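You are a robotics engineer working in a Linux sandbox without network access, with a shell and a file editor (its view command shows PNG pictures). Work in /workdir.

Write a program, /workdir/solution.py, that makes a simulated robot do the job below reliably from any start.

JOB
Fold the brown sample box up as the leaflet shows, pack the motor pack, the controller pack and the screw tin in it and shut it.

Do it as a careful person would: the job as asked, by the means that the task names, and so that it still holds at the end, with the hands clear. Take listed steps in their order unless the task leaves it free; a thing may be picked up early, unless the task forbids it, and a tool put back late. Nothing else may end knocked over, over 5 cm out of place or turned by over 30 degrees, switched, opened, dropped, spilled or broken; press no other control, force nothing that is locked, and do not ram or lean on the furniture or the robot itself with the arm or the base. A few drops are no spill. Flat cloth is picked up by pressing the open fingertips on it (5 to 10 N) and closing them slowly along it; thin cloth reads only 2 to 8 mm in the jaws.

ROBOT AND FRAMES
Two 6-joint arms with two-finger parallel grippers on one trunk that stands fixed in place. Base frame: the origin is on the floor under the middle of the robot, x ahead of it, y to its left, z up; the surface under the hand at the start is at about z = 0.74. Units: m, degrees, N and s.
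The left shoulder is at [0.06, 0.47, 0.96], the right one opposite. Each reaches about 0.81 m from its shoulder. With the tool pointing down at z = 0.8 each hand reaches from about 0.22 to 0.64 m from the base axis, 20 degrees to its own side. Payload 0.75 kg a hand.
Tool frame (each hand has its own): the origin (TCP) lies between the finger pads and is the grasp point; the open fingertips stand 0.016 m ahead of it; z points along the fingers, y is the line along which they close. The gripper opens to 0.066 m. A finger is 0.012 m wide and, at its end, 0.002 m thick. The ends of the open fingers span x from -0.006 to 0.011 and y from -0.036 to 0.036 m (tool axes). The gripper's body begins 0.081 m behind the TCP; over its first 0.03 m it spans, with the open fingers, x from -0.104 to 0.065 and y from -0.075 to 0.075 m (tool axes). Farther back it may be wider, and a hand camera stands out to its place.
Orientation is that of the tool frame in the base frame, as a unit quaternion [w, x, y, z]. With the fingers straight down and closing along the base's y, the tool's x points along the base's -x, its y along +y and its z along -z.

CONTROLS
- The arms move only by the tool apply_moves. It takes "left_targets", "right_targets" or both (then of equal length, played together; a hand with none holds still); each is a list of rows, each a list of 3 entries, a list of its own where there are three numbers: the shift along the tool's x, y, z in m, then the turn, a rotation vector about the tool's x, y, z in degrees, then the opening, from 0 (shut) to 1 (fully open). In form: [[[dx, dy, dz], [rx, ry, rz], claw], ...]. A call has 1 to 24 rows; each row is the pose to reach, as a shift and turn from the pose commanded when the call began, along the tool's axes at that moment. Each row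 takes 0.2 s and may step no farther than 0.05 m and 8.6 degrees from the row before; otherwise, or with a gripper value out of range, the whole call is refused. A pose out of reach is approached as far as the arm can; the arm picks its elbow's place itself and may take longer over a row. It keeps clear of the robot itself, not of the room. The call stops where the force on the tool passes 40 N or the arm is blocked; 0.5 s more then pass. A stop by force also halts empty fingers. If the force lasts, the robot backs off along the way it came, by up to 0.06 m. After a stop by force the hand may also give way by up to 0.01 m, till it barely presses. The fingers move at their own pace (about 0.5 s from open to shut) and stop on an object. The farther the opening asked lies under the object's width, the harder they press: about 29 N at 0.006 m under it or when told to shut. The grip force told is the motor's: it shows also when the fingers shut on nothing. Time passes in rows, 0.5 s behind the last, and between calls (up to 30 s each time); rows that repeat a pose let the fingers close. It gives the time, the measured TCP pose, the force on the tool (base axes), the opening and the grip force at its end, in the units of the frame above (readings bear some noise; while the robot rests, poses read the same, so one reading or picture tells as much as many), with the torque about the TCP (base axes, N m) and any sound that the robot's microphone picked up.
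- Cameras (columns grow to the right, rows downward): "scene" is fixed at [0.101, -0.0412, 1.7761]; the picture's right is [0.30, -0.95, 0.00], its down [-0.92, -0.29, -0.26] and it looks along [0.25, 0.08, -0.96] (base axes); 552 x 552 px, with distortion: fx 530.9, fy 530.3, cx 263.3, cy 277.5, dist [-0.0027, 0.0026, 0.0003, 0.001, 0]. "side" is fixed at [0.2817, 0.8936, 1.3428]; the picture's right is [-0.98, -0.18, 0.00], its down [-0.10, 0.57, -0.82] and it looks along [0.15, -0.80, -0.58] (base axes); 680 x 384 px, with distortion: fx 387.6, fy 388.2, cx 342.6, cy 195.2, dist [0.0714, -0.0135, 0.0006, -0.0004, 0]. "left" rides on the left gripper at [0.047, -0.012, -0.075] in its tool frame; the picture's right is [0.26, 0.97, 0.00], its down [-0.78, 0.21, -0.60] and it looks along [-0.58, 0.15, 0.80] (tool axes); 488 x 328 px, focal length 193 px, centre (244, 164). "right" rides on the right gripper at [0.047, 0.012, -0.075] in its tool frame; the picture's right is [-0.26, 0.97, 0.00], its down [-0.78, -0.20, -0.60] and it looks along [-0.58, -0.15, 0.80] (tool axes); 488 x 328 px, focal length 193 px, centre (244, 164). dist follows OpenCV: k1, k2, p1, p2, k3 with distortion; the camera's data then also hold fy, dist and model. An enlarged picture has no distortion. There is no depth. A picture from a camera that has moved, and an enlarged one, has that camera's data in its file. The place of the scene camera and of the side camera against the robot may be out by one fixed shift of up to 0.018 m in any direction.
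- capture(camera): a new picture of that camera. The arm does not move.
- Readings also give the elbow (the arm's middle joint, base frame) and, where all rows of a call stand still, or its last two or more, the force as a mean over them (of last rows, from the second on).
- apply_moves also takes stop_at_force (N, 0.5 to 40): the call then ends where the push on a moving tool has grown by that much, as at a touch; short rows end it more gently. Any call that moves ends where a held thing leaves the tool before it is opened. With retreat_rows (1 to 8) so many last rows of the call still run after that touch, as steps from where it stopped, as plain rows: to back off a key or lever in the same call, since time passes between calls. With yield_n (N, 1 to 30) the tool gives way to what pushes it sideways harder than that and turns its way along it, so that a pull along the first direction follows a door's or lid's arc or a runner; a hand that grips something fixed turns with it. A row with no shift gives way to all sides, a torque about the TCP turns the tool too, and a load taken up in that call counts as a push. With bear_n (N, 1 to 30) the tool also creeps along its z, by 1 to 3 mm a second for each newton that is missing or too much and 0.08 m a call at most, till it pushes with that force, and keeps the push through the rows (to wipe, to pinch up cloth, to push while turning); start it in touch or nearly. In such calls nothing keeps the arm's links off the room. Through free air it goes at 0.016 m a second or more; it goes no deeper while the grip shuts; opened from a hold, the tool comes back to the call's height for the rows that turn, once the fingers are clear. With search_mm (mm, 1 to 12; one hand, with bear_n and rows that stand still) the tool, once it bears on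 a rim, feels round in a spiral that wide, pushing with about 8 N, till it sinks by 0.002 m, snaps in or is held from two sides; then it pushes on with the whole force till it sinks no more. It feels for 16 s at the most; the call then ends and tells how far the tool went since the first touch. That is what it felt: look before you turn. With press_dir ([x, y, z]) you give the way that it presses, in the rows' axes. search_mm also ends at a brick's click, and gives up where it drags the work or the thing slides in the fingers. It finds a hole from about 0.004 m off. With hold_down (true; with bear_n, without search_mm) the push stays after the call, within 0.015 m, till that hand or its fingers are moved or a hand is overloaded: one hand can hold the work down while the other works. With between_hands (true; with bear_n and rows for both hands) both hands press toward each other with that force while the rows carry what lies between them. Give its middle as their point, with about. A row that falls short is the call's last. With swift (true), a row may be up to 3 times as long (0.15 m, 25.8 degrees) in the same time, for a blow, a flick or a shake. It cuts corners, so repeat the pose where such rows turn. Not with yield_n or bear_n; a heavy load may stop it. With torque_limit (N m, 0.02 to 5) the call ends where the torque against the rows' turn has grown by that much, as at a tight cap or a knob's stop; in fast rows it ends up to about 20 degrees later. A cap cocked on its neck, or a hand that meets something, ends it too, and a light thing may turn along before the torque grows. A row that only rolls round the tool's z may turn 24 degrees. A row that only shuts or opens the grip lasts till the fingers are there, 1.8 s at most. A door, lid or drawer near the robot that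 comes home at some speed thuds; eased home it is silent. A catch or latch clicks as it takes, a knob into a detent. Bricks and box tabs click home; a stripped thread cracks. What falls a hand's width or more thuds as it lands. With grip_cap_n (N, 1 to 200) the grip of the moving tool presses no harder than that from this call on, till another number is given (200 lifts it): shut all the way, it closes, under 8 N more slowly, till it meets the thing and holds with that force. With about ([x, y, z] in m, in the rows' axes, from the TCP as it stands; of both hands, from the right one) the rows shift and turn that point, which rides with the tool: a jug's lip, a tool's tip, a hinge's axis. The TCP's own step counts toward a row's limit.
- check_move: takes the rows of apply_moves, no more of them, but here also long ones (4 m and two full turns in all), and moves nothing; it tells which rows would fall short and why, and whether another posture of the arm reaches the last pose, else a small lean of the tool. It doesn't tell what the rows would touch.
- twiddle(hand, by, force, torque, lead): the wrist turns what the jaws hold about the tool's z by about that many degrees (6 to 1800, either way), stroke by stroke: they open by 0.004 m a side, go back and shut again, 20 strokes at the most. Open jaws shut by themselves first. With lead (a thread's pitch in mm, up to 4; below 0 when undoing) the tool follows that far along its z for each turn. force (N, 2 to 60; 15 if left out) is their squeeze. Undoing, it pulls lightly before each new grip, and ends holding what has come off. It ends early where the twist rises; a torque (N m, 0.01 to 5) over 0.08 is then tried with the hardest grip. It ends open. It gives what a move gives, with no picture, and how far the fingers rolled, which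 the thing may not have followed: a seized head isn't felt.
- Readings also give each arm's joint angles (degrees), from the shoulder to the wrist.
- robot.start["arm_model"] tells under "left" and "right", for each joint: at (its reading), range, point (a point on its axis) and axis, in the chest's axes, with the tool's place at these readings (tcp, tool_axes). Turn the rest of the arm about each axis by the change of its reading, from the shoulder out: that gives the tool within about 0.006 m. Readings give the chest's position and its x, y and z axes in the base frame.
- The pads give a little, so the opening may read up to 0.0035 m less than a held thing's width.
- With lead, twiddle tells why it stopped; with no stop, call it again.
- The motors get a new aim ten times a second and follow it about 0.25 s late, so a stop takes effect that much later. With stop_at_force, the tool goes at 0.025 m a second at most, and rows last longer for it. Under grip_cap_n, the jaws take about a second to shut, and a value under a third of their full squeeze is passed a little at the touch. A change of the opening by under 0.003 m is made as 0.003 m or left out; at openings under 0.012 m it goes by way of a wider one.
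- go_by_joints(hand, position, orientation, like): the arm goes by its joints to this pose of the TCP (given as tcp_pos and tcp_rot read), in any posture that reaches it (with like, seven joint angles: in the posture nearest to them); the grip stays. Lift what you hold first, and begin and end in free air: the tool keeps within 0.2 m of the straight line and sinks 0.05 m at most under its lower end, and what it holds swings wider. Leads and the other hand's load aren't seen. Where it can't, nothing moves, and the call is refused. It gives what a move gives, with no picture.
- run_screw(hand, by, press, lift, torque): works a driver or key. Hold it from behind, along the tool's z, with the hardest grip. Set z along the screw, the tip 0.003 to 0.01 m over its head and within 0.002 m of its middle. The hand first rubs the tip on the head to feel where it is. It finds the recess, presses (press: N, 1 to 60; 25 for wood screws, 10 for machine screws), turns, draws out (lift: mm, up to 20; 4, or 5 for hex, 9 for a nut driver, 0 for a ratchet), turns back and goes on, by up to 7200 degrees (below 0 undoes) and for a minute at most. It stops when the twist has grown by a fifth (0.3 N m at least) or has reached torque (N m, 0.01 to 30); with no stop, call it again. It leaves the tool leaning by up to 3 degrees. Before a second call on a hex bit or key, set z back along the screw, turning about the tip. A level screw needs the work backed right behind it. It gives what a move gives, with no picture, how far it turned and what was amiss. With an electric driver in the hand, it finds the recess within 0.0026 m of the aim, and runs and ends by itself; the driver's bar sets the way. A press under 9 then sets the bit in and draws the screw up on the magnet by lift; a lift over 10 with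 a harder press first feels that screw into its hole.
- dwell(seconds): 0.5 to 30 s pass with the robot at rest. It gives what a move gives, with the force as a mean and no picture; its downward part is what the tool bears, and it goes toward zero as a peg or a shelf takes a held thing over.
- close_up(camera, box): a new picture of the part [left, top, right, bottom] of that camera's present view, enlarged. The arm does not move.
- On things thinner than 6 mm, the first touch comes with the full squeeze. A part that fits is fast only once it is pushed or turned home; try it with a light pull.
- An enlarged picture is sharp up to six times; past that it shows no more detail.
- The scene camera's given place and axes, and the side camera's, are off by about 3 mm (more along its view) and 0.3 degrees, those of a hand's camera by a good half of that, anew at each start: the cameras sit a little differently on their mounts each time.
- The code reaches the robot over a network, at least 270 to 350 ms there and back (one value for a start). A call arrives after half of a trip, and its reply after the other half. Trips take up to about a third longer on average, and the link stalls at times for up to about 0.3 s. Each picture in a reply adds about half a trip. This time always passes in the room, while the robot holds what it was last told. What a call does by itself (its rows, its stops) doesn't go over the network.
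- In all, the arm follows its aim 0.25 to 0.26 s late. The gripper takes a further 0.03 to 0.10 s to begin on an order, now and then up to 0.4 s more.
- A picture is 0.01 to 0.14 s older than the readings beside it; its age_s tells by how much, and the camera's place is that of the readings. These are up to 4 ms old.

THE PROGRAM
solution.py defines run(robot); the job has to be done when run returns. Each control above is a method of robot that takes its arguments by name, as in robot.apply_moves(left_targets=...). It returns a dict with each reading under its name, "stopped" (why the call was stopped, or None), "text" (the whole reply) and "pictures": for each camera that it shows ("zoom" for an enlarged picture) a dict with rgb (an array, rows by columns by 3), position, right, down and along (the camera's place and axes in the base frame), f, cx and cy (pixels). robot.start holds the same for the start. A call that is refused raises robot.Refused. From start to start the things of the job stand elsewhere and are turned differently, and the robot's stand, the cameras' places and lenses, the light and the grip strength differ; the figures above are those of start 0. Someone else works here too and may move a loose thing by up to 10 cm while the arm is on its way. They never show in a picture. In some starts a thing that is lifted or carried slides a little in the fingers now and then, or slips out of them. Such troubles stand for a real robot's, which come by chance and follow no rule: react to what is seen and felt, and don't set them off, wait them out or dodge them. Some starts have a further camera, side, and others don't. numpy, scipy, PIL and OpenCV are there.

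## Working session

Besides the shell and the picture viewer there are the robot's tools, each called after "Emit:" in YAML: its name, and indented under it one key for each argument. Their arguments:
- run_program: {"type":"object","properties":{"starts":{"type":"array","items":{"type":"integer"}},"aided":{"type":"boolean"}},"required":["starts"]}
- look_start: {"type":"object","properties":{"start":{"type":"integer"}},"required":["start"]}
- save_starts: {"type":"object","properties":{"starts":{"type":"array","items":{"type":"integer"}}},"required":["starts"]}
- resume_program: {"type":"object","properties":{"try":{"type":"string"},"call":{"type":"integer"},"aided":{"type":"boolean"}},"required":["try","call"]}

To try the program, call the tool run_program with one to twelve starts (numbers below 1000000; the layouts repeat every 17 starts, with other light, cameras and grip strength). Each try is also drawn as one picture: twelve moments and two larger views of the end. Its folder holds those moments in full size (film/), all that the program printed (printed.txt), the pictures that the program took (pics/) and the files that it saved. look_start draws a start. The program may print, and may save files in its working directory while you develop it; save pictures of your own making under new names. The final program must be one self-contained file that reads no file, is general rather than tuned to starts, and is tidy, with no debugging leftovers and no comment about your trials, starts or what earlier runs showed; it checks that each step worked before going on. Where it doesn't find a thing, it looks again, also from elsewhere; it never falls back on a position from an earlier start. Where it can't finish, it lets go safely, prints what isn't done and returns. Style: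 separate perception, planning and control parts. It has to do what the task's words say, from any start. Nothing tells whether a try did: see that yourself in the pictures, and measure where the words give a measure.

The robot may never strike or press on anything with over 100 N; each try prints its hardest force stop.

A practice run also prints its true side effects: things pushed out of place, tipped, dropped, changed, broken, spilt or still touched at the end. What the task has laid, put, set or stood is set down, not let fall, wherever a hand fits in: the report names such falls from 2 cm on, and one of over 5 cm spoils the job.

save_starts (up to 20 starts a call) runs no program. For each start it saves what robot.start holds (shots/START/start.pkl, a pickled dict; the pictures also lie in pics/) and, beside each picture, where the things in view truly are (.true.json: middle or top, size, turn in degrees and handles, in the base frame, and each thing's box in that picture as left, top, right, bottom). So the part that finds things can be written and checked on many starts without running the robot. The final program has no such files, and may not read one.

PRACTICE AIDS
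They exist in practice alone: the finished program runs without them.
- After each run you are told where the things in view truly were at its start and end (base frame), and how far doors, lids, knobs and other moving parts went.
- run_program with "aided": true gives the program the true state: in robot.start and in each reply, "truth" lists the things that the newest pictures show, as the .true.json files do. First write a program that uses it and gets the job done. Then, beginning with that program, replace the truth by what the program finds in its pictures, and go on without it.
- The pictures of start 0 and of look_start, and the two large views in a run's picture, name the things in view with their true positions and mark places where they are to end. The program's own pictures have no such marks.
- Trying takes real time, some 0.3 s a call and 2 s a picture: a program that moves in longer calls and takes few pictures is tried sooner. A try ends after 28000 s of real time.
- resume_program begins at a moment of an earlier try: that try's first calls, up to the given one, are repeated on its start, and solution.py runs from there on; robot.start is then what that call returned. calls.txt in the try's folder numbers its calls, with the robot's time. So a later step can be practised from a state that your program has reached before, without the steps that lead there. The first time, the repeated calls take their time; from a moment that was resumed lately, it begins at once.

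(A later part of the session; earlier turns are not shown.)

```bash
cd /workdir; cat dev/sk.py
```

```text
from core import *
from scipy.optimize import least_squares
DRY=.03
PIV={'box':(0,0),'left side':(-.0915,0),'right side':(.0915,0),'front wall':(0,-.0765),'back wall':(0,.0765)}
def tframe(b):
    P=[];Q=[]
    for k,v in PIV.items():
        t=b.truth.get(k)
        if t and t['n']==b.n: P.append(v); Q.append((t['centre'] if k=='box' else t['pivot'])[:2])
    P=np.array(P);Q=np.array(Q); y0=b.truth['box']['yaw']
    f=lambda x:np.r_[(P@Rz(x[2])[:2,:2].T+x[:2]-Q).ravel()/.0003,(x[2]-y0)/.3]
    x=least_squares(f,[*Q[0],y0]).x; return Fr(x[:2],x[2])
def locate(b):
    b.cap('scene'); F=b.mem['F']=tframe(b); b.save(); print(b.n,'frame',F.o[:2].round(4),round(F.yaw,1),b.ang()); return F
def feasible(b,h,wps):
    a=b.arm[h]; keep=a.q
    try:
        a.q=b.best_q(h,wps[0][0],wps[0][1])[2]; r=b.rows(h,wps,.02,6); q=np.array([x[3] for x in r])
        return np.degrees(np.minimum(q-a.K.lim[:,0],a.K.lim[:,1]-q)).min(),np.degrees(np.abs(np.diff(q,axis=0)).sum())
    except Plan as e: return -1,0
    finally: a.q=keep
def up(w,dz,g=None): return (w[0]+[0,0,dz],w[1],w[2] if g is None else g,np.zeros(3))
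def travel(b,h,w,clear=.09):
    p,R=b.aim(h); z=.74+clear+.016
    if p[2]<z-.002: b.move(**{h:[(A(p[0],p[1],z),R,None,np.zeros(3))]})
    w=up(w,max(0,z-w[0][2]))
    if getattr(b.arm[h],'dirty',0): b.arm[h].dirty=0; b.jump(h,w)
    else: b.go(h,w,step=.033)
    b.learn(h,.8)
def park(b,h): travel(b,h,PARK[h])
# ---------------------------------------------------------------- items
def grasp_R(az,tilt):
    """closing axis horizontal, hand camera toward azimuth az+180, fingers leaning toward az"""
    return Rz(az)@Ry(-tilt)@DOWN
def pick(b,h,c,az,tilt,width):
    R=grasp_R(az,tilt); z=.005+.007*abs(sd(tilt)); back=A(cd(az),sd(az),0)*np.tan(np.radians(tilt))*(.011-z)
    w=(A(c[0],c[1],.74+z)+back-R@TIP,R,1.,np.zeros(3)); b.arm[h].off=TIP
    travel(b,h,w); b.move(**{h:[up(w,.035)]}); b.learn(h); b.move(**{h:[w]},step=.01)
    b.move(**{h:[(None,None,0.)]},hold=6,grip_cap_n=14); print(b.n,'pick',b.last[h+'_opening'],b.last[h+'_grasp_force'],b.err(h))
    return w[0]-A(c[0],c[1],.74),R
def place(b,h,held,c,turn,floor=0.,lift=.03,opening=1.):
    d,R=held; w=(A(c[0],c[1],.74+floor)+Rz(turn)@d,Rz(turn)@R,None,np.zeros(3))
    p,R0=b.aim(h); op=b.last[h+'_opening']; top=up(w,p[2]+lift-w[0][2]); d=top[0]-p; d[2]=0; k=max(0,1-.16/np.linalg.norm(d))
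    for seg in([(p+[0,0,.03],R0)],[(p+d*k+[0,0,.03],R0@rv(vr(R0.T@w[1])*k)),(p+d*k+[0,0,lift],None)],[top]):
        r=b.move(**{h:seg},step=.02); print(b.n,'carry',b.last[h+'_opening'],b.force(h),b.err(h))
        if r['stopped'] or b.last[h+'_opening']<op-.004: return False
    b.move(**{h:[up(w,.01),(w[0],w[1],None,A(0,0,-3))]},step=.008,hold=1); print(b.n,'set',b.force(h),b.err(h))
    b.move(**{h:[(None,None,opening)]},hold=3); b.move(**{h:[up(w,.07)]},step=.015); return True
# ---------------------------------------------------------------- blank
def drag(b,F,G,at=(0,.03),h='left',f=6):
    best=None
    for roll in(0,90,-90,180):
        path=[Fr(F.o[:2]+(G.o[:2]-F.o[:2])*t,F.yaw+(G.yaw-F.yaw)*t).w([*at,.003],DOWN@Rz(roll),1.,F=[0,0,-f]) for t in np.linspace(0,1,5)]
        if feasible(b,h,path)[0]>3: best=path; break
    b.arm[h].off=TIP; w=best[0]
    travel(b,h,w); b.move(**{h:[up(w,.012)]}); b.learn(h); b.move(**{h:[up(w,0),w]},step=.004,hold=1)
    b.move(**{h:best[1:]},step=.01,ang=2.5,hold=1); print(b.n,'dragged',b.force(h),b.err(h),b.ang())
    b.move(**{h:[up(best[-1],0),up(best[-1],.008)]},step=.002); b.move(**{h:[up(best[-1],.06)]})
def gap(a,th,phi,L):
    A_=A(-a,.0015+.002*sd(phi)); y=A(cd(phi),sd(phi)); z=A(sd(phi),-cd(phi)); n=A(sd(th),-cd(th)); C=L*A(cd(th),sd(th))+.0015*n
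    if th-phi<90 and (C-A_)@z<0: return (C-A_)@y
    return (.0015-n@A_)/(n@y)
def rest(th): return max(0,.555*th-4.7)
class Stop(Exception): pass
class Fold:
    def __init__(s,b,h,F,hinge,az,L,flip=None,roll=44,name=None):
        s.b,s.h,s.F,s.H,s.az,s.L,s.roll,s.name=b,h,F,A(*hinge,0),az,L,roll,name; s.a=.015; s.phi=0; s.k=1.; s.H0=s.H
        opts=[]
        for s.sg in((1,-1) if flip is None else (flip,)):
            opts.append((feasible(b,h,[up(s.w(-3,.066),.09),s.w(-3,.066),s.w(roll,.05),s.w(roll,.01)]),s.sg))
        s.sg=max(opts,key=lambda o:min(o[0][0],15)-o[0][1]*.01)[1]; print('fold flip',s.sg,[round(o[0][0]) for o in opts])
    def R(s,phi): return Rz(s.az)@Ry(-phi)@DOWN@Rz(90*s.sg)
    def w(s,phi,op,claw=None,f=0,dz=0,bias=0):
        return s.F.w(s.H+Rz(s.az)@A(-s.a,0,dz+.003+.002*max(0,sd(phi))),s.R(phi),(op if claw is None else claw)/.066,A(.002,-s.sg*op/2,.016),F=Rz(s.az)@A(-bias,0,-f*s.k))
    def face(s,phi,r,claw,dx=0):
        return s.F.w(s.H+Rz(s.az)@A(dx-r*sd(phi),0,.0015+r*cd(phi)),s.R(phi),claw/.066,F=[0,0,0])
    def mv(s,wp,**k):
        r=s.b.move(**{s.h:wp},**k)['stopped']
        if r: s.st('stop')
        if r and 'held thing' not in r: raise Stop
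    def op(s): return s.b.last[s.h+'_opening']
    def tip(s,side): return Rz(-s.az)@(s.F.tip(s.b,s.h,A(.002,side*s.sg*s.op()/2,.016))-s.H*1000)
    def st(s,*t):
        b=s.b; G=tframe(b); d=Rz(-s.az)@(s.F.R.T@(G.P(s.H0)-s.F.P(s.H)))*1000
        print(b.n,*[round(float(x),4) if isinstance(x,float) else x for x in t],'A',s.tip(-1).round(1),'Bz',s.tip(1)[2].round(1),'op',s.op(),b.last[s.h+'_grasp_force'],(Rz(-s.az)@s.F.R.T@b.force(s.h)).round(),'H',d[0].round(1),'yaw',round(G.yaw-s.F.yaw,1),'TH',b.truth[s.name]['now'])
    def hover(s,phi):
        b=s.b; b.arm[s.h].off=fin(-s.sg); w=s.w(phi,.066)
        travel(b,s.h,w); s.mv([up(w,.008)],step=.02); b.learn(s.h)
    def press(s,phi,f):
        s.mv([s.w(phi,.066,dz=.004),s.w(phi,.066),s.w(phi,.066,f=f)],step=.004); s.phi=phi
    def release(s,f=9):
        op=s.op(); n=max(3,int((.066-op)/.0045)); p=s.phi; x0=s.tip(-1)[0]
        s.mv([s.w(p,op,f=f)]+[s.w(p*(1-(i-1)/n),op+min(.066-op,max(.004,(.066-op)*i/n)),f=f) for i in range(1,n+1)]+[s.w(0,.066,f=f)],ang=6.5); s.phi=0
        s.H=s.H+Rz(s.az)@A((s.tip(-1)[0]-x0)/1000,0,0); s.st('released'); s.mv([s.w(0,.066),s.w(0,.066,dz=.004)],step=.004)
    def lift(s,f=23,bias=6):
        L=s.L; s.a=min(.066-L-.0055,.018); s.hover(-2); s.press(-2,f); claw=s.a+L-.014
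        s.mv([s.w(-2,s.a+L-.001,claw,f)],hold=5,grip_cap_n=8); s.st('pinch')
        op=s.op(); s.shift(op+.0005-L); a=s.a; wp=[s.w(p,op,claw,f) for p in(-2.7,-3.3,-3.3)]+[s.w(-3.1,op,claw,f,bias=bias)]
        for th in np.r_[np.arange(.3,4,.8),np.arange(4.5,10,1.4),np.arange(11,90,2.8)]:
            x,z=a+L*cd(th),L*sd(th)-.003; phi=np.degrees(np.arctan2(z,x))
            if phi>s.roll or th-phi>24: break
            d=np.hypot(x,z)-.001; wp.append(s.w(phi,d,claw,f,bias=bias)); s.phi,top=phi,th
        s.mv(wp,ang=3.2); s.st('lift',top,d,a); ok=s.op()>claw+.002; s.rebase(s.op()+.001,top) if ok else 0; s.release(); return rest(top) if ok else 0
    def shift(s,a):
        s.H=s.H+Rz(s.az)@A(a-s.a,0,0); s.a=a
    def rebase(s,d,th):
        s.H=s.H+Rz(s.az)@A(s.tip(-1)[0]/1000+s.a,0,0)
    def stick(s,th0,lead,roll):
        L,a=s.L,s.a; hh=L*sd(th0)-.003; path=[]
        for th in np.arange(th0,130,4.):
            x,z=a+L*cd(th),L*sd(th)-.003
            op=np.sqrt(max(x*x+z*z-hh*hh,1e-4)); phi=np.degrees(np.arctan2(z,x)-np.arctan2(hh,op))
            if path and(phi>roll or th-phi>lead): break
            path.append((phi,op,th))
        return path
    def turn(s,th0,goal,f=20,bias=3):
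        L=s.L; s.a=min(.026,.066-L*cd(th0)-.006)
        if getattr(s.b.arm[s.h],'dirty',0): s.hover(0)
        s.press(0,f); s.st('press',s.a)
        path=s.stick(th0,58,s.roll); phi,op,th=path[-1]; claw=op-(.003 if th-phi>=50 else .009)
        s.mv([s.w(0,path[0][1],claw,f)]*4+[s.w(p,o,claw,f,bias=bias) for p,o,t in path],ang=4,grip_cap_n=6); s.phi=phi; s.st('turn',phi,op,th)
        if th-phi<50: s.release(); return rest(th)
        a=s.a; op=claw; wp=[]; p0=phi; roll=s.roll+1; top=min(goal,90+roll+np.degrees(np.arcsin((a*cd(roll)-.0015)/L)))
        for t in np.arange(th,min(125,goal-4),.5):
            phi=np.clip(t-62,p0,roll); d=gap(a,t,phi,L)
            if op-d>=.0032: op=d
            elif phi-s.phi<4: continue
            wp.append(s.w(phi,op,f=f,bias=bias)); s.phi=phi
        roll=min(roll,max(p0,top-62)); end=gap(a,top,roll,L); s.phi=roll
        s.mv(wp+[s.w(roll,(op+end)/2,end-.003,f,bias=bias),s.w(roll,end,end-.003,f,bias=bias)],ang=5,hold=4,grip_cap_n=16); s.st('over',end,top)
        s.release(); return 99
    def flatten(s,th0,f=20,bias=3,low=5):
        L=s.L; s.a=a=L+.010; phi=22; s.mv([s.w(phi,.066,dz=.006)]); s.press(phi,f); s.st('press')
        s.mv([s.w(phi,o,f=f,bias=bias) for o in np.linspace(.0625,.028,9)]+[s.w(p,.028,f=f) for p in np.linspace(phi,low,6)],hold=2,grip_cap_n=20); s.st('flat')
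        s.mv([s.w(phi,.028,f=9)],ang=5); s.phi=phi
        s.mv([s.w(phi,o,f=9) for o in np.linspace(.033,.066,7)]+[s.w(phi,.066),s.w(phi,.066,dz=.004)]); s.st('released')
    def relook(s):
        s.F=s.b.mem['F']=tframe(s.b); s.H=s.H0; return s.b.truth[s.name]['now']
    def above(s):
        s.a=.01; s.b.arm[s.h].off=fin(-s.sg); w=s.w(0,.066); travel(s.b,s.h,w); s.mv([up(w,.008)],step=.02); s.b.learn(s.h)
    def fold(s,goal):
        s.lift(); th=s.relook()
        for _ in range(3):
            if s.turn(th,goal)==99: break
            th=s.relook()
        return s.relook()
def mv(b,**k):
    if b.move(**k)['stopped']: raise Stop
def ear_grip(b,h,F,sx,sy,goal=125,dwell=0,r=.036,press=0):
    Hh=A(sx*.0915,sy*.0735,0); sgn=sx*sy
    def w(t,flip,z=.02,claw=0.,dx=0):
        Q=Rz(sgn*t); return F.w(Hh+Q@A(sx*dx,sy*r,z),Q@DOWN@Rz(flip),claw/.066,F=[0,0,-press*np.clip((t-40)/30,0,1)*(claw==0)])
    sc={f:feasible(b,h,[w(0,f,.1),w(0,f)]+[w(t,f) for t in np.linspace(0,goal,8)]) for f in(90,-90)}; f=max(sc,key=lambda f:sc[f][0]); print(sc)
    b.arm[h].off=TIP; travel(b,h,w(0,f,claw=.045,dx=.008)); mv(b,**{h:[w(0,f,.06,.045,.008)]}); b.learn(h)
    mv(b,**{h:[w(0,f,.02,.045,.008),w(0,f,claw=.012,dx=.002),w(0,f,claw=.012)]},hold=1,grip_cap_n=200); mv(b,**{h:[w(0,f)]},grip_cap_n=12); print(b.n,'grip',b.last[h+'_opening'],b.ang())
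    mv(b,**{h:[w(t,f) for t in np.linspace(0,goal,21)]},hold=dwell*5); print(b.n,'turned',b.last[h+'_opening'],b.last[h+'_wrist_torque'],b.ang())
    mv(b,**{h:[w(t,f) for t in np.linspace(goal,70,10)]+[w(70,f,claw=.02)]*2+[w(70,f,.08,claw=.02)]}); print(b.n,'left',b.ang())

def carry(b,h,F,G,sx,Y=0.):
    def w(F,flip,z=.02,claw=0.,dx=0): return F.w([sx*(.0915+dx),Y,z],DOWN@Rz(flip),claw/.066,F=[0,0,0])
    Fs=[Fr(F.o[:2]+(G.o[:2]-F.o[:2])*t,F.yaw+(G.yaw-F.yaw)*t) for t in np.linspace(0,1,6)]
    sc={f:feasible(b,h,[w(F,f,.1)]+[w(H,f) for H in Fs]) for f in(90,-90)}; f=max(sc,key=lambda f:sc[f][0])
    b.arm[h].off=TIP; travel(b,h,w(F,f,claw=.045,dx=.006)); mv(b,**{h:[w(F,f,.06,.045,.006)]}); b.learn(h)
    mv(b,**{h:[w(F,f,.02,.045,.006),w(F,f,claw=.012,dx=.002),w(F,f,claw=.012)]},hold=1,grip_cap_n=200); mv(b,**{h:[w(F,f)]},grip_cap_n=14)
    mv(b,**{h:[w(H,f) for H in Fs]},step=.015,ang=3,hold=1)
    mv(b,**{h:[w(G,f,claw=.03,dx=.005)]*3+[w(G,f,.08,.03,.005)]})
def sound(r): return [l for l in r['text'].split('\n') if not l.startswith(('left','right','chest','clock'))]
def anchor(b,h,F,p,R,f=18):
    b.arm[h].off=TIP; w=F.w([*p,.003+.003],R,0.)
    travel(b,h,w); mv(b,**{h:[up(w,.012)]}); b.learn(h); mv(b,**{h:[up(w,0),(*w[:3],A(0,0,-f))]},step=.005); print(b.n,'anchor',b.force(h),b.err(h))
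def chain(fw,top,r=36):
    u=lambda a:A(-cd(a),sd(a)); out=lambda a:A(-sd(a),-cd(a))*1.5
    B=A(0,1.5)+49.5*u(fw)+7*u(fw+top*(.25+.25*(top/180)**2))+r*u(fw+top)+out(fw+top)
    return B,lambda s:A(0,1.5)+s*u(fw)+out(fw)
def grip_side(b,h,F,sx,Y=.03,tilt=25,f=10,cap=25):
    def w(flip,z=.016,claw=0.,dx=0,f=0): return F.w([sx*(.0915+dx),Y,z],Rx(-tilt if h=='left' else tilt)@DOWN@Rz(flip),claw/.066,F=[0,0,-f])
    sc={k:feasible(b,h,[w(k,.1),w(k)])[0] for k in(90,-90)}; k=max(sc,key=lambda k:min(sc[k],10)-3*(w(k)[1][1,0]*(1 if h=='left' else -1)>0)); print(sc,k)
    b.arm[h].off=TIP; travel(b,h,w(k,claw=.045,dx=.007)); mv(b,**{h:[w(k,.06,.045,.007)]}); b.learn(h)
    mv(b,**{h:[w(k,claw=.045,dx=.007),w(k,claw=.012,dx=.001),w(k,claw=.012)]},hold=1,grip_cap_n=200); mv(b,**{h:[w(k)]},grip_cap_n=cap)
    mv(b,**{h:[w(k,f=f)]}); print(b.n,'side held',b.last[h+'_opening'],b.err(h),b.force(h),b.ang())
def let_go(b,h,claw=.03):
    p,R=b.aim(h); b.move(**{h:[(p,R,None,np.zeros(3))]+[(p,R,claw/.066)]*3+[(p+[0,0,.08],R)]})
def front(b,F,h='right',T=45,X=-.03):
    def w(y,z,t,op,flip,claw=None):
        R=Rx(t)@DOWN@Rz(flip); sg=1 if flip==0 else -1
        return F.w([X,y/1000-.0765,z/1000],R,(op if claw is None else claw)/66,A(.002,sg*op/2000,.016),F=[0,0,0])
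    def pinch(fw,top,s,fl,claw=None):
        B,wall=chain(fw,top); d=B-wall(s); return w(*B,np.degrees(np.arctan2(d[1],d[0])),np.hypot(*d),fl,claw)
    def path(fl):
        return [[w(-115,14,T,0,fl)],[w(-113,2.5,T,0,fl),w(-99,2.5,T,0,fl),w(-94,20,T,0,fl),w(-85,36,T,0,fl),w(-64,62,T,0,fl),w(-38,82,T,0,fl)],
          [w(-12,90,T,30,fl),w(*chain(88,30,38)[0],T,60,fl)],[w(*chain(90,45,38)[0],T,60,fl),w(*chain(90,60,38)[0],T,60,fl)],[w(*chain(90,75,37)[0],T,60,fl),pinch(88,92,18,fl)],[pinch(88,107,18,fl),pinch(88,122,18,fl)],[pinch(88,137,18,fl)],[pinch(88,152,18,fl)],[pinch(89,166,17,fl)],[pinch(90,180,14,fl,claw=4)]]
    sc={f:feasible(b,h,sum(path(f),[])) for f in(0,180)}; fl=max(sc,key=lambda f:sc[f][0]); print(sc)
    b.arm[h].off=TIP; P=path(fl); travel(b,h,P[0][0])
    for i,seg in enumerate(P):
        last=i==len(P)-1
        r=b.move(**{h:seg},step=.006,ang=4,hold=3*last,grip_cap_n=25 if last else 200)
        if i==0: b.learn(h)
        e=b.err(h); print(b.n,i,e,b.force(h).round(),b.last[h+'_opening'],sound(r),b.ang())
        if r['stopped'] or np.abs(e).max()>12: break
    p,R=b.aim(h); b.move(**{h:[(p,R,.4)]*3+[(p+[0,-.005,.09],R,.4)]}); print(b.ang())
SH={'left':A(.06,.47,.96),'right':A(.06,-.47,.96)}
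def other(h): return 'left' if h=='right' else 'right'
def lean(h,p,t):
    d=np.array(p)-SH[h]; az=np.degrees(np.arctan2(d[1],d[0])); return Rz(az)@Ry(-t)@Rz(-az),az
def hold(b,h,F,p,f=16,tilt=20):
    L,az=lean(h,F.P([*p,0]),tilt); anchor(b,h,F,p,F.R.T@L@Rz(az)@DOWN,f)
def unhold(b,h):
    p,R=b.aim(h); b.move(**{h:[(p,R,None,np.zeros(3)),(p+[0,0,.01],R)]},step=.005); b.move(**{h:[(p+[0,0,.1],R)]})
def ear_path(h,F,sx,sy,goal,flip,tilt,r=.036,op=.009):
    Hh=A(sx*.0915,sy*.0735,0); L=F.R.T@lean(h,F.P(Hh),tilt)[0]@F.R
    def w(t,z=.014,claw=op,dx=0):
        Q=Rz(sx*sy*t); return F.w(Hh+Q@A(sx*(dx+.0015-op/2),sy*r,z),L@Q@DOWN@Rz(flip),claw/.066,F=[0,0,0])
    return [w(0,.06,.045,.011)],[w(0,claw=.045,dx=.011),w(0,claw=.022,dx=.007),w(0)]+[w(t) for t in np.linspace(0,goal,25)],[w(t) for t in np.linspace(goal,85,11)]+[w(80,claw=.02)]*2+[w(80,.07,claw=.02)]
def ear(b,h,F,sx,sy,goal=150):
    for tilt in(0,8,15):
        sc={f:feasible(b,h,sum(ear_path(h,F,sx,sy,goal,f,tilt),[]))[0] for f in(90,-90)}; f=max(sc,key=sc.get)
        if sc[f]>3: break
    print('ear',tilt,sc); P=ear_path(h,F,sx,sy,goal,f,tilt)
    b.arm[h].off=TIP; travel(b,h,P[0][0],.07); mv(b,**{h:P[0]}); b.learn(h)
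    mv(b,**{h:P[1]},ang=6.5,grip_cap_n=200); print(b.n,'turned',b.err(h),b.ang()); mv(b,**{h:P[2]},ang=6.6); print(b.n,'left',b.ang())
def roll_path(F,sx,fl,T=45,X0=0,XB=64):
    sg=1 if fl==0 else -1
    def w(B,t,rho,op,claw=None,f=(0,0,0)):
        R=Rx(t)@Rz(sx*rho)@DOWN@Rz(fl); low=-np.sign(R[2,0]) if rho>0 else 0
        return F.w([sx*B[0]/1000,B[1]/1000-.0765,B[2]/1000],R,(op if claw is None else claw)/66,A(.002+low*.005*min(1,rho/20),sg*op/2000,.016),F=f)
    def ab(B,Q,claw=None,f=(0,0,0)):
        d=A(*B)-Q; D=np.hypot(d[1],d[2]); return w(B,np.degrees(np.arctan2(d[2],d[1])),np.degrees(np.arctan2(-d[0],D)),min(66,np.linalg.norm(d)),claw,f)
    c=lambda fw,top,r=36,X=XB:(X,*chain(fw,top,r)[0])
    def side(top,X,dy,dz,f,fw=89):
        B=c(fw,top); return ab(B,A(X,B[1]-dy,B[2]-dz),f=f)
    def pinch(fw,top,s,f=(0,0,0),claw=None): return ab(c(fw,top),A(XB,*chain(fw,top)[1](s)),claw,f)
    B=c(86,147)
    return [[w((X0,-115,14),T,0,0)],
      [w((X0,y,z),T,0,0) for y,z in((-113,2.5),(-99,2.5),(-94,20),(-85,36),(-64,62),(-38,82))],
      [w((X0+25,-12,90),T,20,20),w(c(88,30,38),T,50,60)],
      [side(45,116,24,27,(0,1,-1)),side(60,116,24,29,(0,1,-2)),side(70,114,24,29,(0,1,-2))],
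      [side(72,X,24,29,(0,1,-2)) for X in(108,102,96,91)],
      [side(90,91,24,29,(-sx,0,-3)),side(110,91,24,27,(-sx,0,-3))],
      [side(130,91,21,21,(-sx,0,-3),88),side(147,91,18,16,(-sx,-1,-3),86)],
      [ab(B,A(*Q),f=(0,-2,-3)) for Q in((99,8,10),(101,-4,9),(99,-14,9),(85,-16,9),(XB,-14,12))],
      [pinch(88,152,16,(0,0,-2))],[pinch(89,166,16,(0,0,-1))],[pinch(90,180,14,claw=4)]]
def front(b,F,sx=1,h='right'):
    sc={f:feasible(b,h,sum(roll_path(F,sx,f),[])) for f in(0,180)}; fl=max(sc,key=lambda f:sc[f][0]); print(sc)
    b.arm[h].off=TIP; P=roll_path(F,sx,fl); travel(b,h,P[0][0])
    for i,seg in enumerate(P):
        last=i==len(P)-1
        r=b.move(**{h:seg},step=.006,ang=4,hold=3*last,grip_cap_n=25 if last else 200)
        if i==0: b.learn(h)
        e=b.err(h); print(b.n,i,e,b.force(h).round(),b.last[h+'_opening'],sound(r),' '.join(x for x in b.ang().split() if 'BE' not in x))
        if r['stopped'] or np.abs(e).max()>14: break
    b.zoom_at('side',F.P([0.05,-.06,.03]),.08)
    p,R=b.aim(h); b.move(**{h:[(p,R,.4)]*3+[(p+[0,-.005,.09],R,.4)]}); print(b.ang())

# ---------------------------------------------------------------- lid
def u2(a): return A(cd(a),sd(a))
def n2(a): return A(sd(a),-cd(a))
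def on_back(be,s,out=1.5): return A(76.5,1.5)+s*u2(be)+out*n2(be)
def on_lid(be,la,s,out=1.5): return on_back(be,49.2,0)+s*u2(be+la)+out*n2(be+la)
def on_flap(be,la,th,r,out=1.5): return on_lid(be,la,142.7,0)+r*u2(be+la+th)+out*n2(be+la+th)
def yz(p,X=0.): return A(X,p[0]/1000,p[1]/1000)
def lidang(b): return ' '.join(x for x in b.ang().split() if x[:2] not in('LF','RF','FW','IW','WT','LS','RS'))
def choose(b,h,paths,need=4):
    best=None
    for k,P in paths:
        m=feasible(b,h,sum(P,[]))[0]
        if m>need: print('chose',k,round(m)); return P
    raise Plan('no variant')
def pinch_front(b,F,h='right',X=.03):
    def w(z,claw,fl,t,f=0): return F.w([X,-.0735,z],Ry(-t)@DOWN@Rz(fl),claw/66,F=[0,0,-f])
    P=choose(b,h,(((fl,t),[[w(.07,30,fl,t)],[w(.02,30,fl,t),w(.02,18,fl,t)],[w(.02,0,fl,t)],[w(.02,0,fl,t,6)]]) for t in(0,12) for fl in(0,180)))
    b.arm[h].off=TIP; travel(b,h,P[0][0]); mv(b,**{h:P[0]}); b.learn(h); mv(b,**{h:P[1]},grip_cap_n=200); mv(b,**{h:P[2]},grip_cap_n=18); mv(b,**{h:P[3]})
def raise_path(F,th0,fl,X,rho,top):
    def w(be,la,th,claw=0,r=14,out=0): return F.w(yz(on_flap(be,la,th,r,out),X),Rx(be+la+th-90)@Ry(-rho)@DOWN@Rz(fl),claw/66,F=[0,0,0])
    def leg(a,c,n): return [w(*(A(*a)+(A(*c)-A(*a))*t)) for t in np.linspace(0,1,n)[1:]]
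    k=[(0,0,th0),(3,30,th0-15),(5,64,th0-20),(top-12,12,th0-20),(top*.55-4,28,th0-10)]
    return [[w(0,0,th0,24,70,-3)],[w(0,0,th0,24,out=-3),w(0,0,th0,12),w(0,0,th0,12)],[w(0,0,th0)],leg(k[0],k[1],6)+leg(k[1],k[2],7),leg(k[2],k[3],12),leg(k[3],k[4],8),[w(*k[4],20)]*3+[w(*k[4],20,70)]]
def raise_lid(b,F,th0,h='left'):
    P=choose(b,h,(((top,rho,fl),raise_path(F,th0,fl,-.04,rho,top)) for top in(97,87,77) for rho in(0,15) for fl in(0,180)))
    b.arm[h].off=TIP; travel(b,h,P[0][0]); mv(b,**{h:P[0]}); b.learn(h)
    for seg,k in zip(P[1:],(dict(grip_cap_n=200),dict(grip_cap_n=14),{},{},{},{})):
        r=b.move(**{h:seg},step=.015,ang=5,**k); print(b.n,b.err(h),b.force(h).round(),b.last[h+'_opening'],r['stopped'],lidang(b))
def straddle(F,Ap,Bp,fl,X,rho,f=(0,0,0)):
    d=Bp-Ap; op=min(np.hypot(*d),66); T=np.degrees(np.arctan2(-d[1],d[0])); sg=-1 if fl==0 else 1
    return F.w(yz(Ap,X),Rx(-T)@Ry(-rho)@DOWN@Rz(fl),op/66,A(.002,sg*op/2000,.016),F=f)
def push_path(F,fl,X,rho,be0,la0):
    S=lambda a,c,f=(0,0,0):straddle(F,a,c,fl,X,rho,f)
    def free(be,la,s,out,T=66,f=0): a=on_lid(be,la,s,out); return S(a,a+40*A(cd(T),-sd(T)),(0,-f,0))
    def both(la,s,fb=4.,fz=2,z=38): return S(on_lid(90,la,s,2.5),on_back(90,z,2.5),(0,-fb,-fz))
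    return [[free(be0,la0,140,30)],[free(be0,la0,118,14),free(be0+8,la0+3,118,2.5),free(40,24,118,2.5),free(55,28,110,2.5,f=.5),free(70,28,70,2.5,f=1),free(82,28,40,2.5,f=2),both(35,28,4,1)],[both(40,30),both(46,36),both(52,44),both(60,50),both(69,52),both(69,52,.3)],
       [both(69,52,1.5)],[both(70,52,5)],[both(77,52,5,3)],[both(82,52,2,5)],[both(88,52,1)],[free(90,70,52,25,35)]]
def shut(b,F,be0,la0,th0):
    L=choose(b,'left',(((rho,fl),push_path(F,fl,0,rho,be0,la0)) for rho in(0,15,30) for fl in(0,180)))
    def rp(fl,rho):
        w=lambda p,T=48,f=(0,0,0):F.w(yz(p),Rx(T)@Ry(-rho)@DOWN@Rz(fl),0.,F=f)
        fp=lambda la,th,out=3,r=24,f=0:w(on_flap(90,la,th,r,out),f=(0,*(-f*n2(90+la+th))))
        return [[w((-100,45))],[w((-80,32))],[w((-120,45)),w((-135,100)),w((-105,132)),fp(67,th0,16)],[fp(68,th0),fp(69,60,f=1),fp(69,75,f=2)],[fp(69,90,f=4),fp(70,106,f=5.5)],[fp(74,105,f=5.5),fp(77,102,f=5)],
                [w((-80,66)),w((-80,100),30),w(on_lid(90,78,128,14),25)],[w(on_lid(90,84,128,3),25,(0,0,-2)),w(on_lid(90,90,128,3),25,(0,0,-3)),w(on_lid(90,90,128,3),25,(0,0,-10))],[w(on_lid(90,90,128,6),25)],[w(on_lid(90,90,128,50),25)]]
    R=choose(b,'right',(((rho,fl),rp(fl,rho)) for rho in(0,15) for fl in(0,180)))
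    def do(t,**k):
        r=b.move(step=.008,ang=4,**k); print(b.n,t,*[(b.err(h),b.force(h).round()) for h in HANDS if h in k],r['stopped'],sound(r),lidang(b))
    b.arm['right'].off=TIP; b.arm['left'].off=TIP
    travel(b,'right',R[0][0]); mv(b,right=R[0],grip_cap_n=200); b.learn('right'); do('stop',right=R[1])
    w=L[0][0]; travel(b,'left',(w[0]+F.R@A(0,.06,0),*w[1:])); mv(b,left=L[0],grip_cap_n=200); b.learn('left')
    stop=lambda f:(*R[1][0][:3],F.R@A(0,f,0))
    do('up',left=L[1][:4]); do('wall',left=L[1][4:],right=[stop(f) for f in np.linspace(0,3,16)]); do('wings',left=L[2][:-1],right=[stop(4)]); do('slack',left=L[2][-1:],right=[stop(0)]); do('over',right=R[2])
    if b.truth['lid']['now']<60: return False
    do('flap1',right=R[3],left=L[3]); do('flap2',right=R[4],left=L[4]); b.zoom_at('scene',F.P([0,0,.08]),.13); do('in',right=R[5],left=L[5]); do('deeper',left=L[6],right=R[6][:1]); b.zoom_at('scene',F.P([0,0,.08]),.13)
    do('top',right=R[6][1:]); do('home',right=R[7],left=L[7]); do('leftoff',left=L[8]); do('ease',right=R[8]); do('off',right=R[9]); return True
SLOT={'motor pack':(-.036,.026),'controller pack':(.042,.012),'screw tin':(-.03,-.03)}
def pack(b,F,name,h='right'):
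    t=b.truth[name]; c=t['centre']; print(name,t)
    azs={'motor pack':t['yaw']+np.arange(0,360,90),'controller pack':t['yaw']+np.arange(0,360,180),'screw tin':np.arange(0,360,15)}[name]
    goal=F.P([*SLOT[name],0])
    for tilt in(0,10,20):
      for sg in(1,-1):
        for az in sorted(azs,key=lambda a:-abs(sd(a-F.yaw))):
          for azp in sorted((F.yaw+90,F.yaw-90),key=lambda a:-cd(a-az)):
            def w(c,az,dz): R=grasp_R(az,tilt*sg); return (A(c[0],c[1],.747+dz)-R@TIP,R,1.)
            if feasible(b,h,[w(c,az,.1),w(c,az,0)])[0]>4 and feasible(b,h,[w(c,az,.0),w(c,az,.07),w(goal,azp,.07),w(goal,azp,0)])[0]>4:
                print('grasp',az,azp,tilt*sg); held=pick(b,h,c,az,tilt*sg,0)
                if b.last[h+'_opening']>DRY and place(b,h,held,goal,azp-az,.003,.07,min(1,(b.last[h+'_opening']+.011)/.066)): return
                park(b,h); b.cap('scene'); return pack(b,F,name,h)
    d=A(*c)-SH[h]; az=np.degrees(np.arctan2(d[1],d[0])); held=pick(b,h,c,az,35,0); place(b,h,held,(.55,-.15),0)
    b.truth[name]['centre']=[.55,-.15,.75]; b.cap('scene'); pack(b,F,name,h)

def tuck_path(h,F,sx,sy,fl,tilt,lean_out=0.):
    L=F.R.T@lean(h,F.P([sx*.0915,sy*.0735,0]),tilt)[0]@F.R
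    def w(bx,by,ax=2.5,z=14,claw=None):
        op=ax-bx; return F.w([sx*(.0915+(ax+bx)/2000),sy*(.0735+by/1000),z/1000],L@DOWN@Rz(fl),(op if claw is None else claw)/66,F=[0,0,0])
    arc=[w(-33*sd(t)-2,33*cd(t)+10*sd(t)**.5*(t<150),np.interp(t,(130,160),(12,2.5))) for t in np.arange(70,166,8.)]
    return [[w(-26,36,22,62)],[w(-26,36,22),w(-32,30,14)]+arc+[w(-6,-32,claw=0)],[w(-6,-32,claw=0)]*2,[w(-20,-28,4),w(-32,-8,5),w(-34,16,6),w(-34,20,14),w(-34,20,14,66)]]
def tuck(b,h,F,sx,sy=1):
    P=choose(b,h,(((t,fl),tuck_path(h,F,sx,sy,fl,t)) for t in(0,8,15) for fl in(90,-90)))
    b.arm[h].off=TIP; travel(b,h,P[0][0],.07); mv(b,**{h:P[0]},grip_cap_n=200); b.learn(h)
    for seg in P[1:]:
        r=b.move(**{h:seg},step=.012); print(b.n,'tuck',b.err(h),b.force(h).round(),b.last[h+'_opening'],r['stopped'],lidang(b))
def press_roll(b,F,h='right',f=14):
    def w(z,fl,f=0): return F.w([0,-.073,z],Rx(35)@DOWN@Rz(fl),1.,F=[0,0,-f])
    P=choose(b,h,((fl,[[w(.066,fl)],[w(.056,fl),w(.056,fl,f)]]) for fl in(90,-90)))
    b.arm[h].off=TIP; travel(b,h,P[0][0]); mv(b,**{h:P[0]},grip_cap_n=200); b.learn(h); mv(b,**{h:P[1]},step=.005); print('roll pressed',b.err(h),b.force(h))
```

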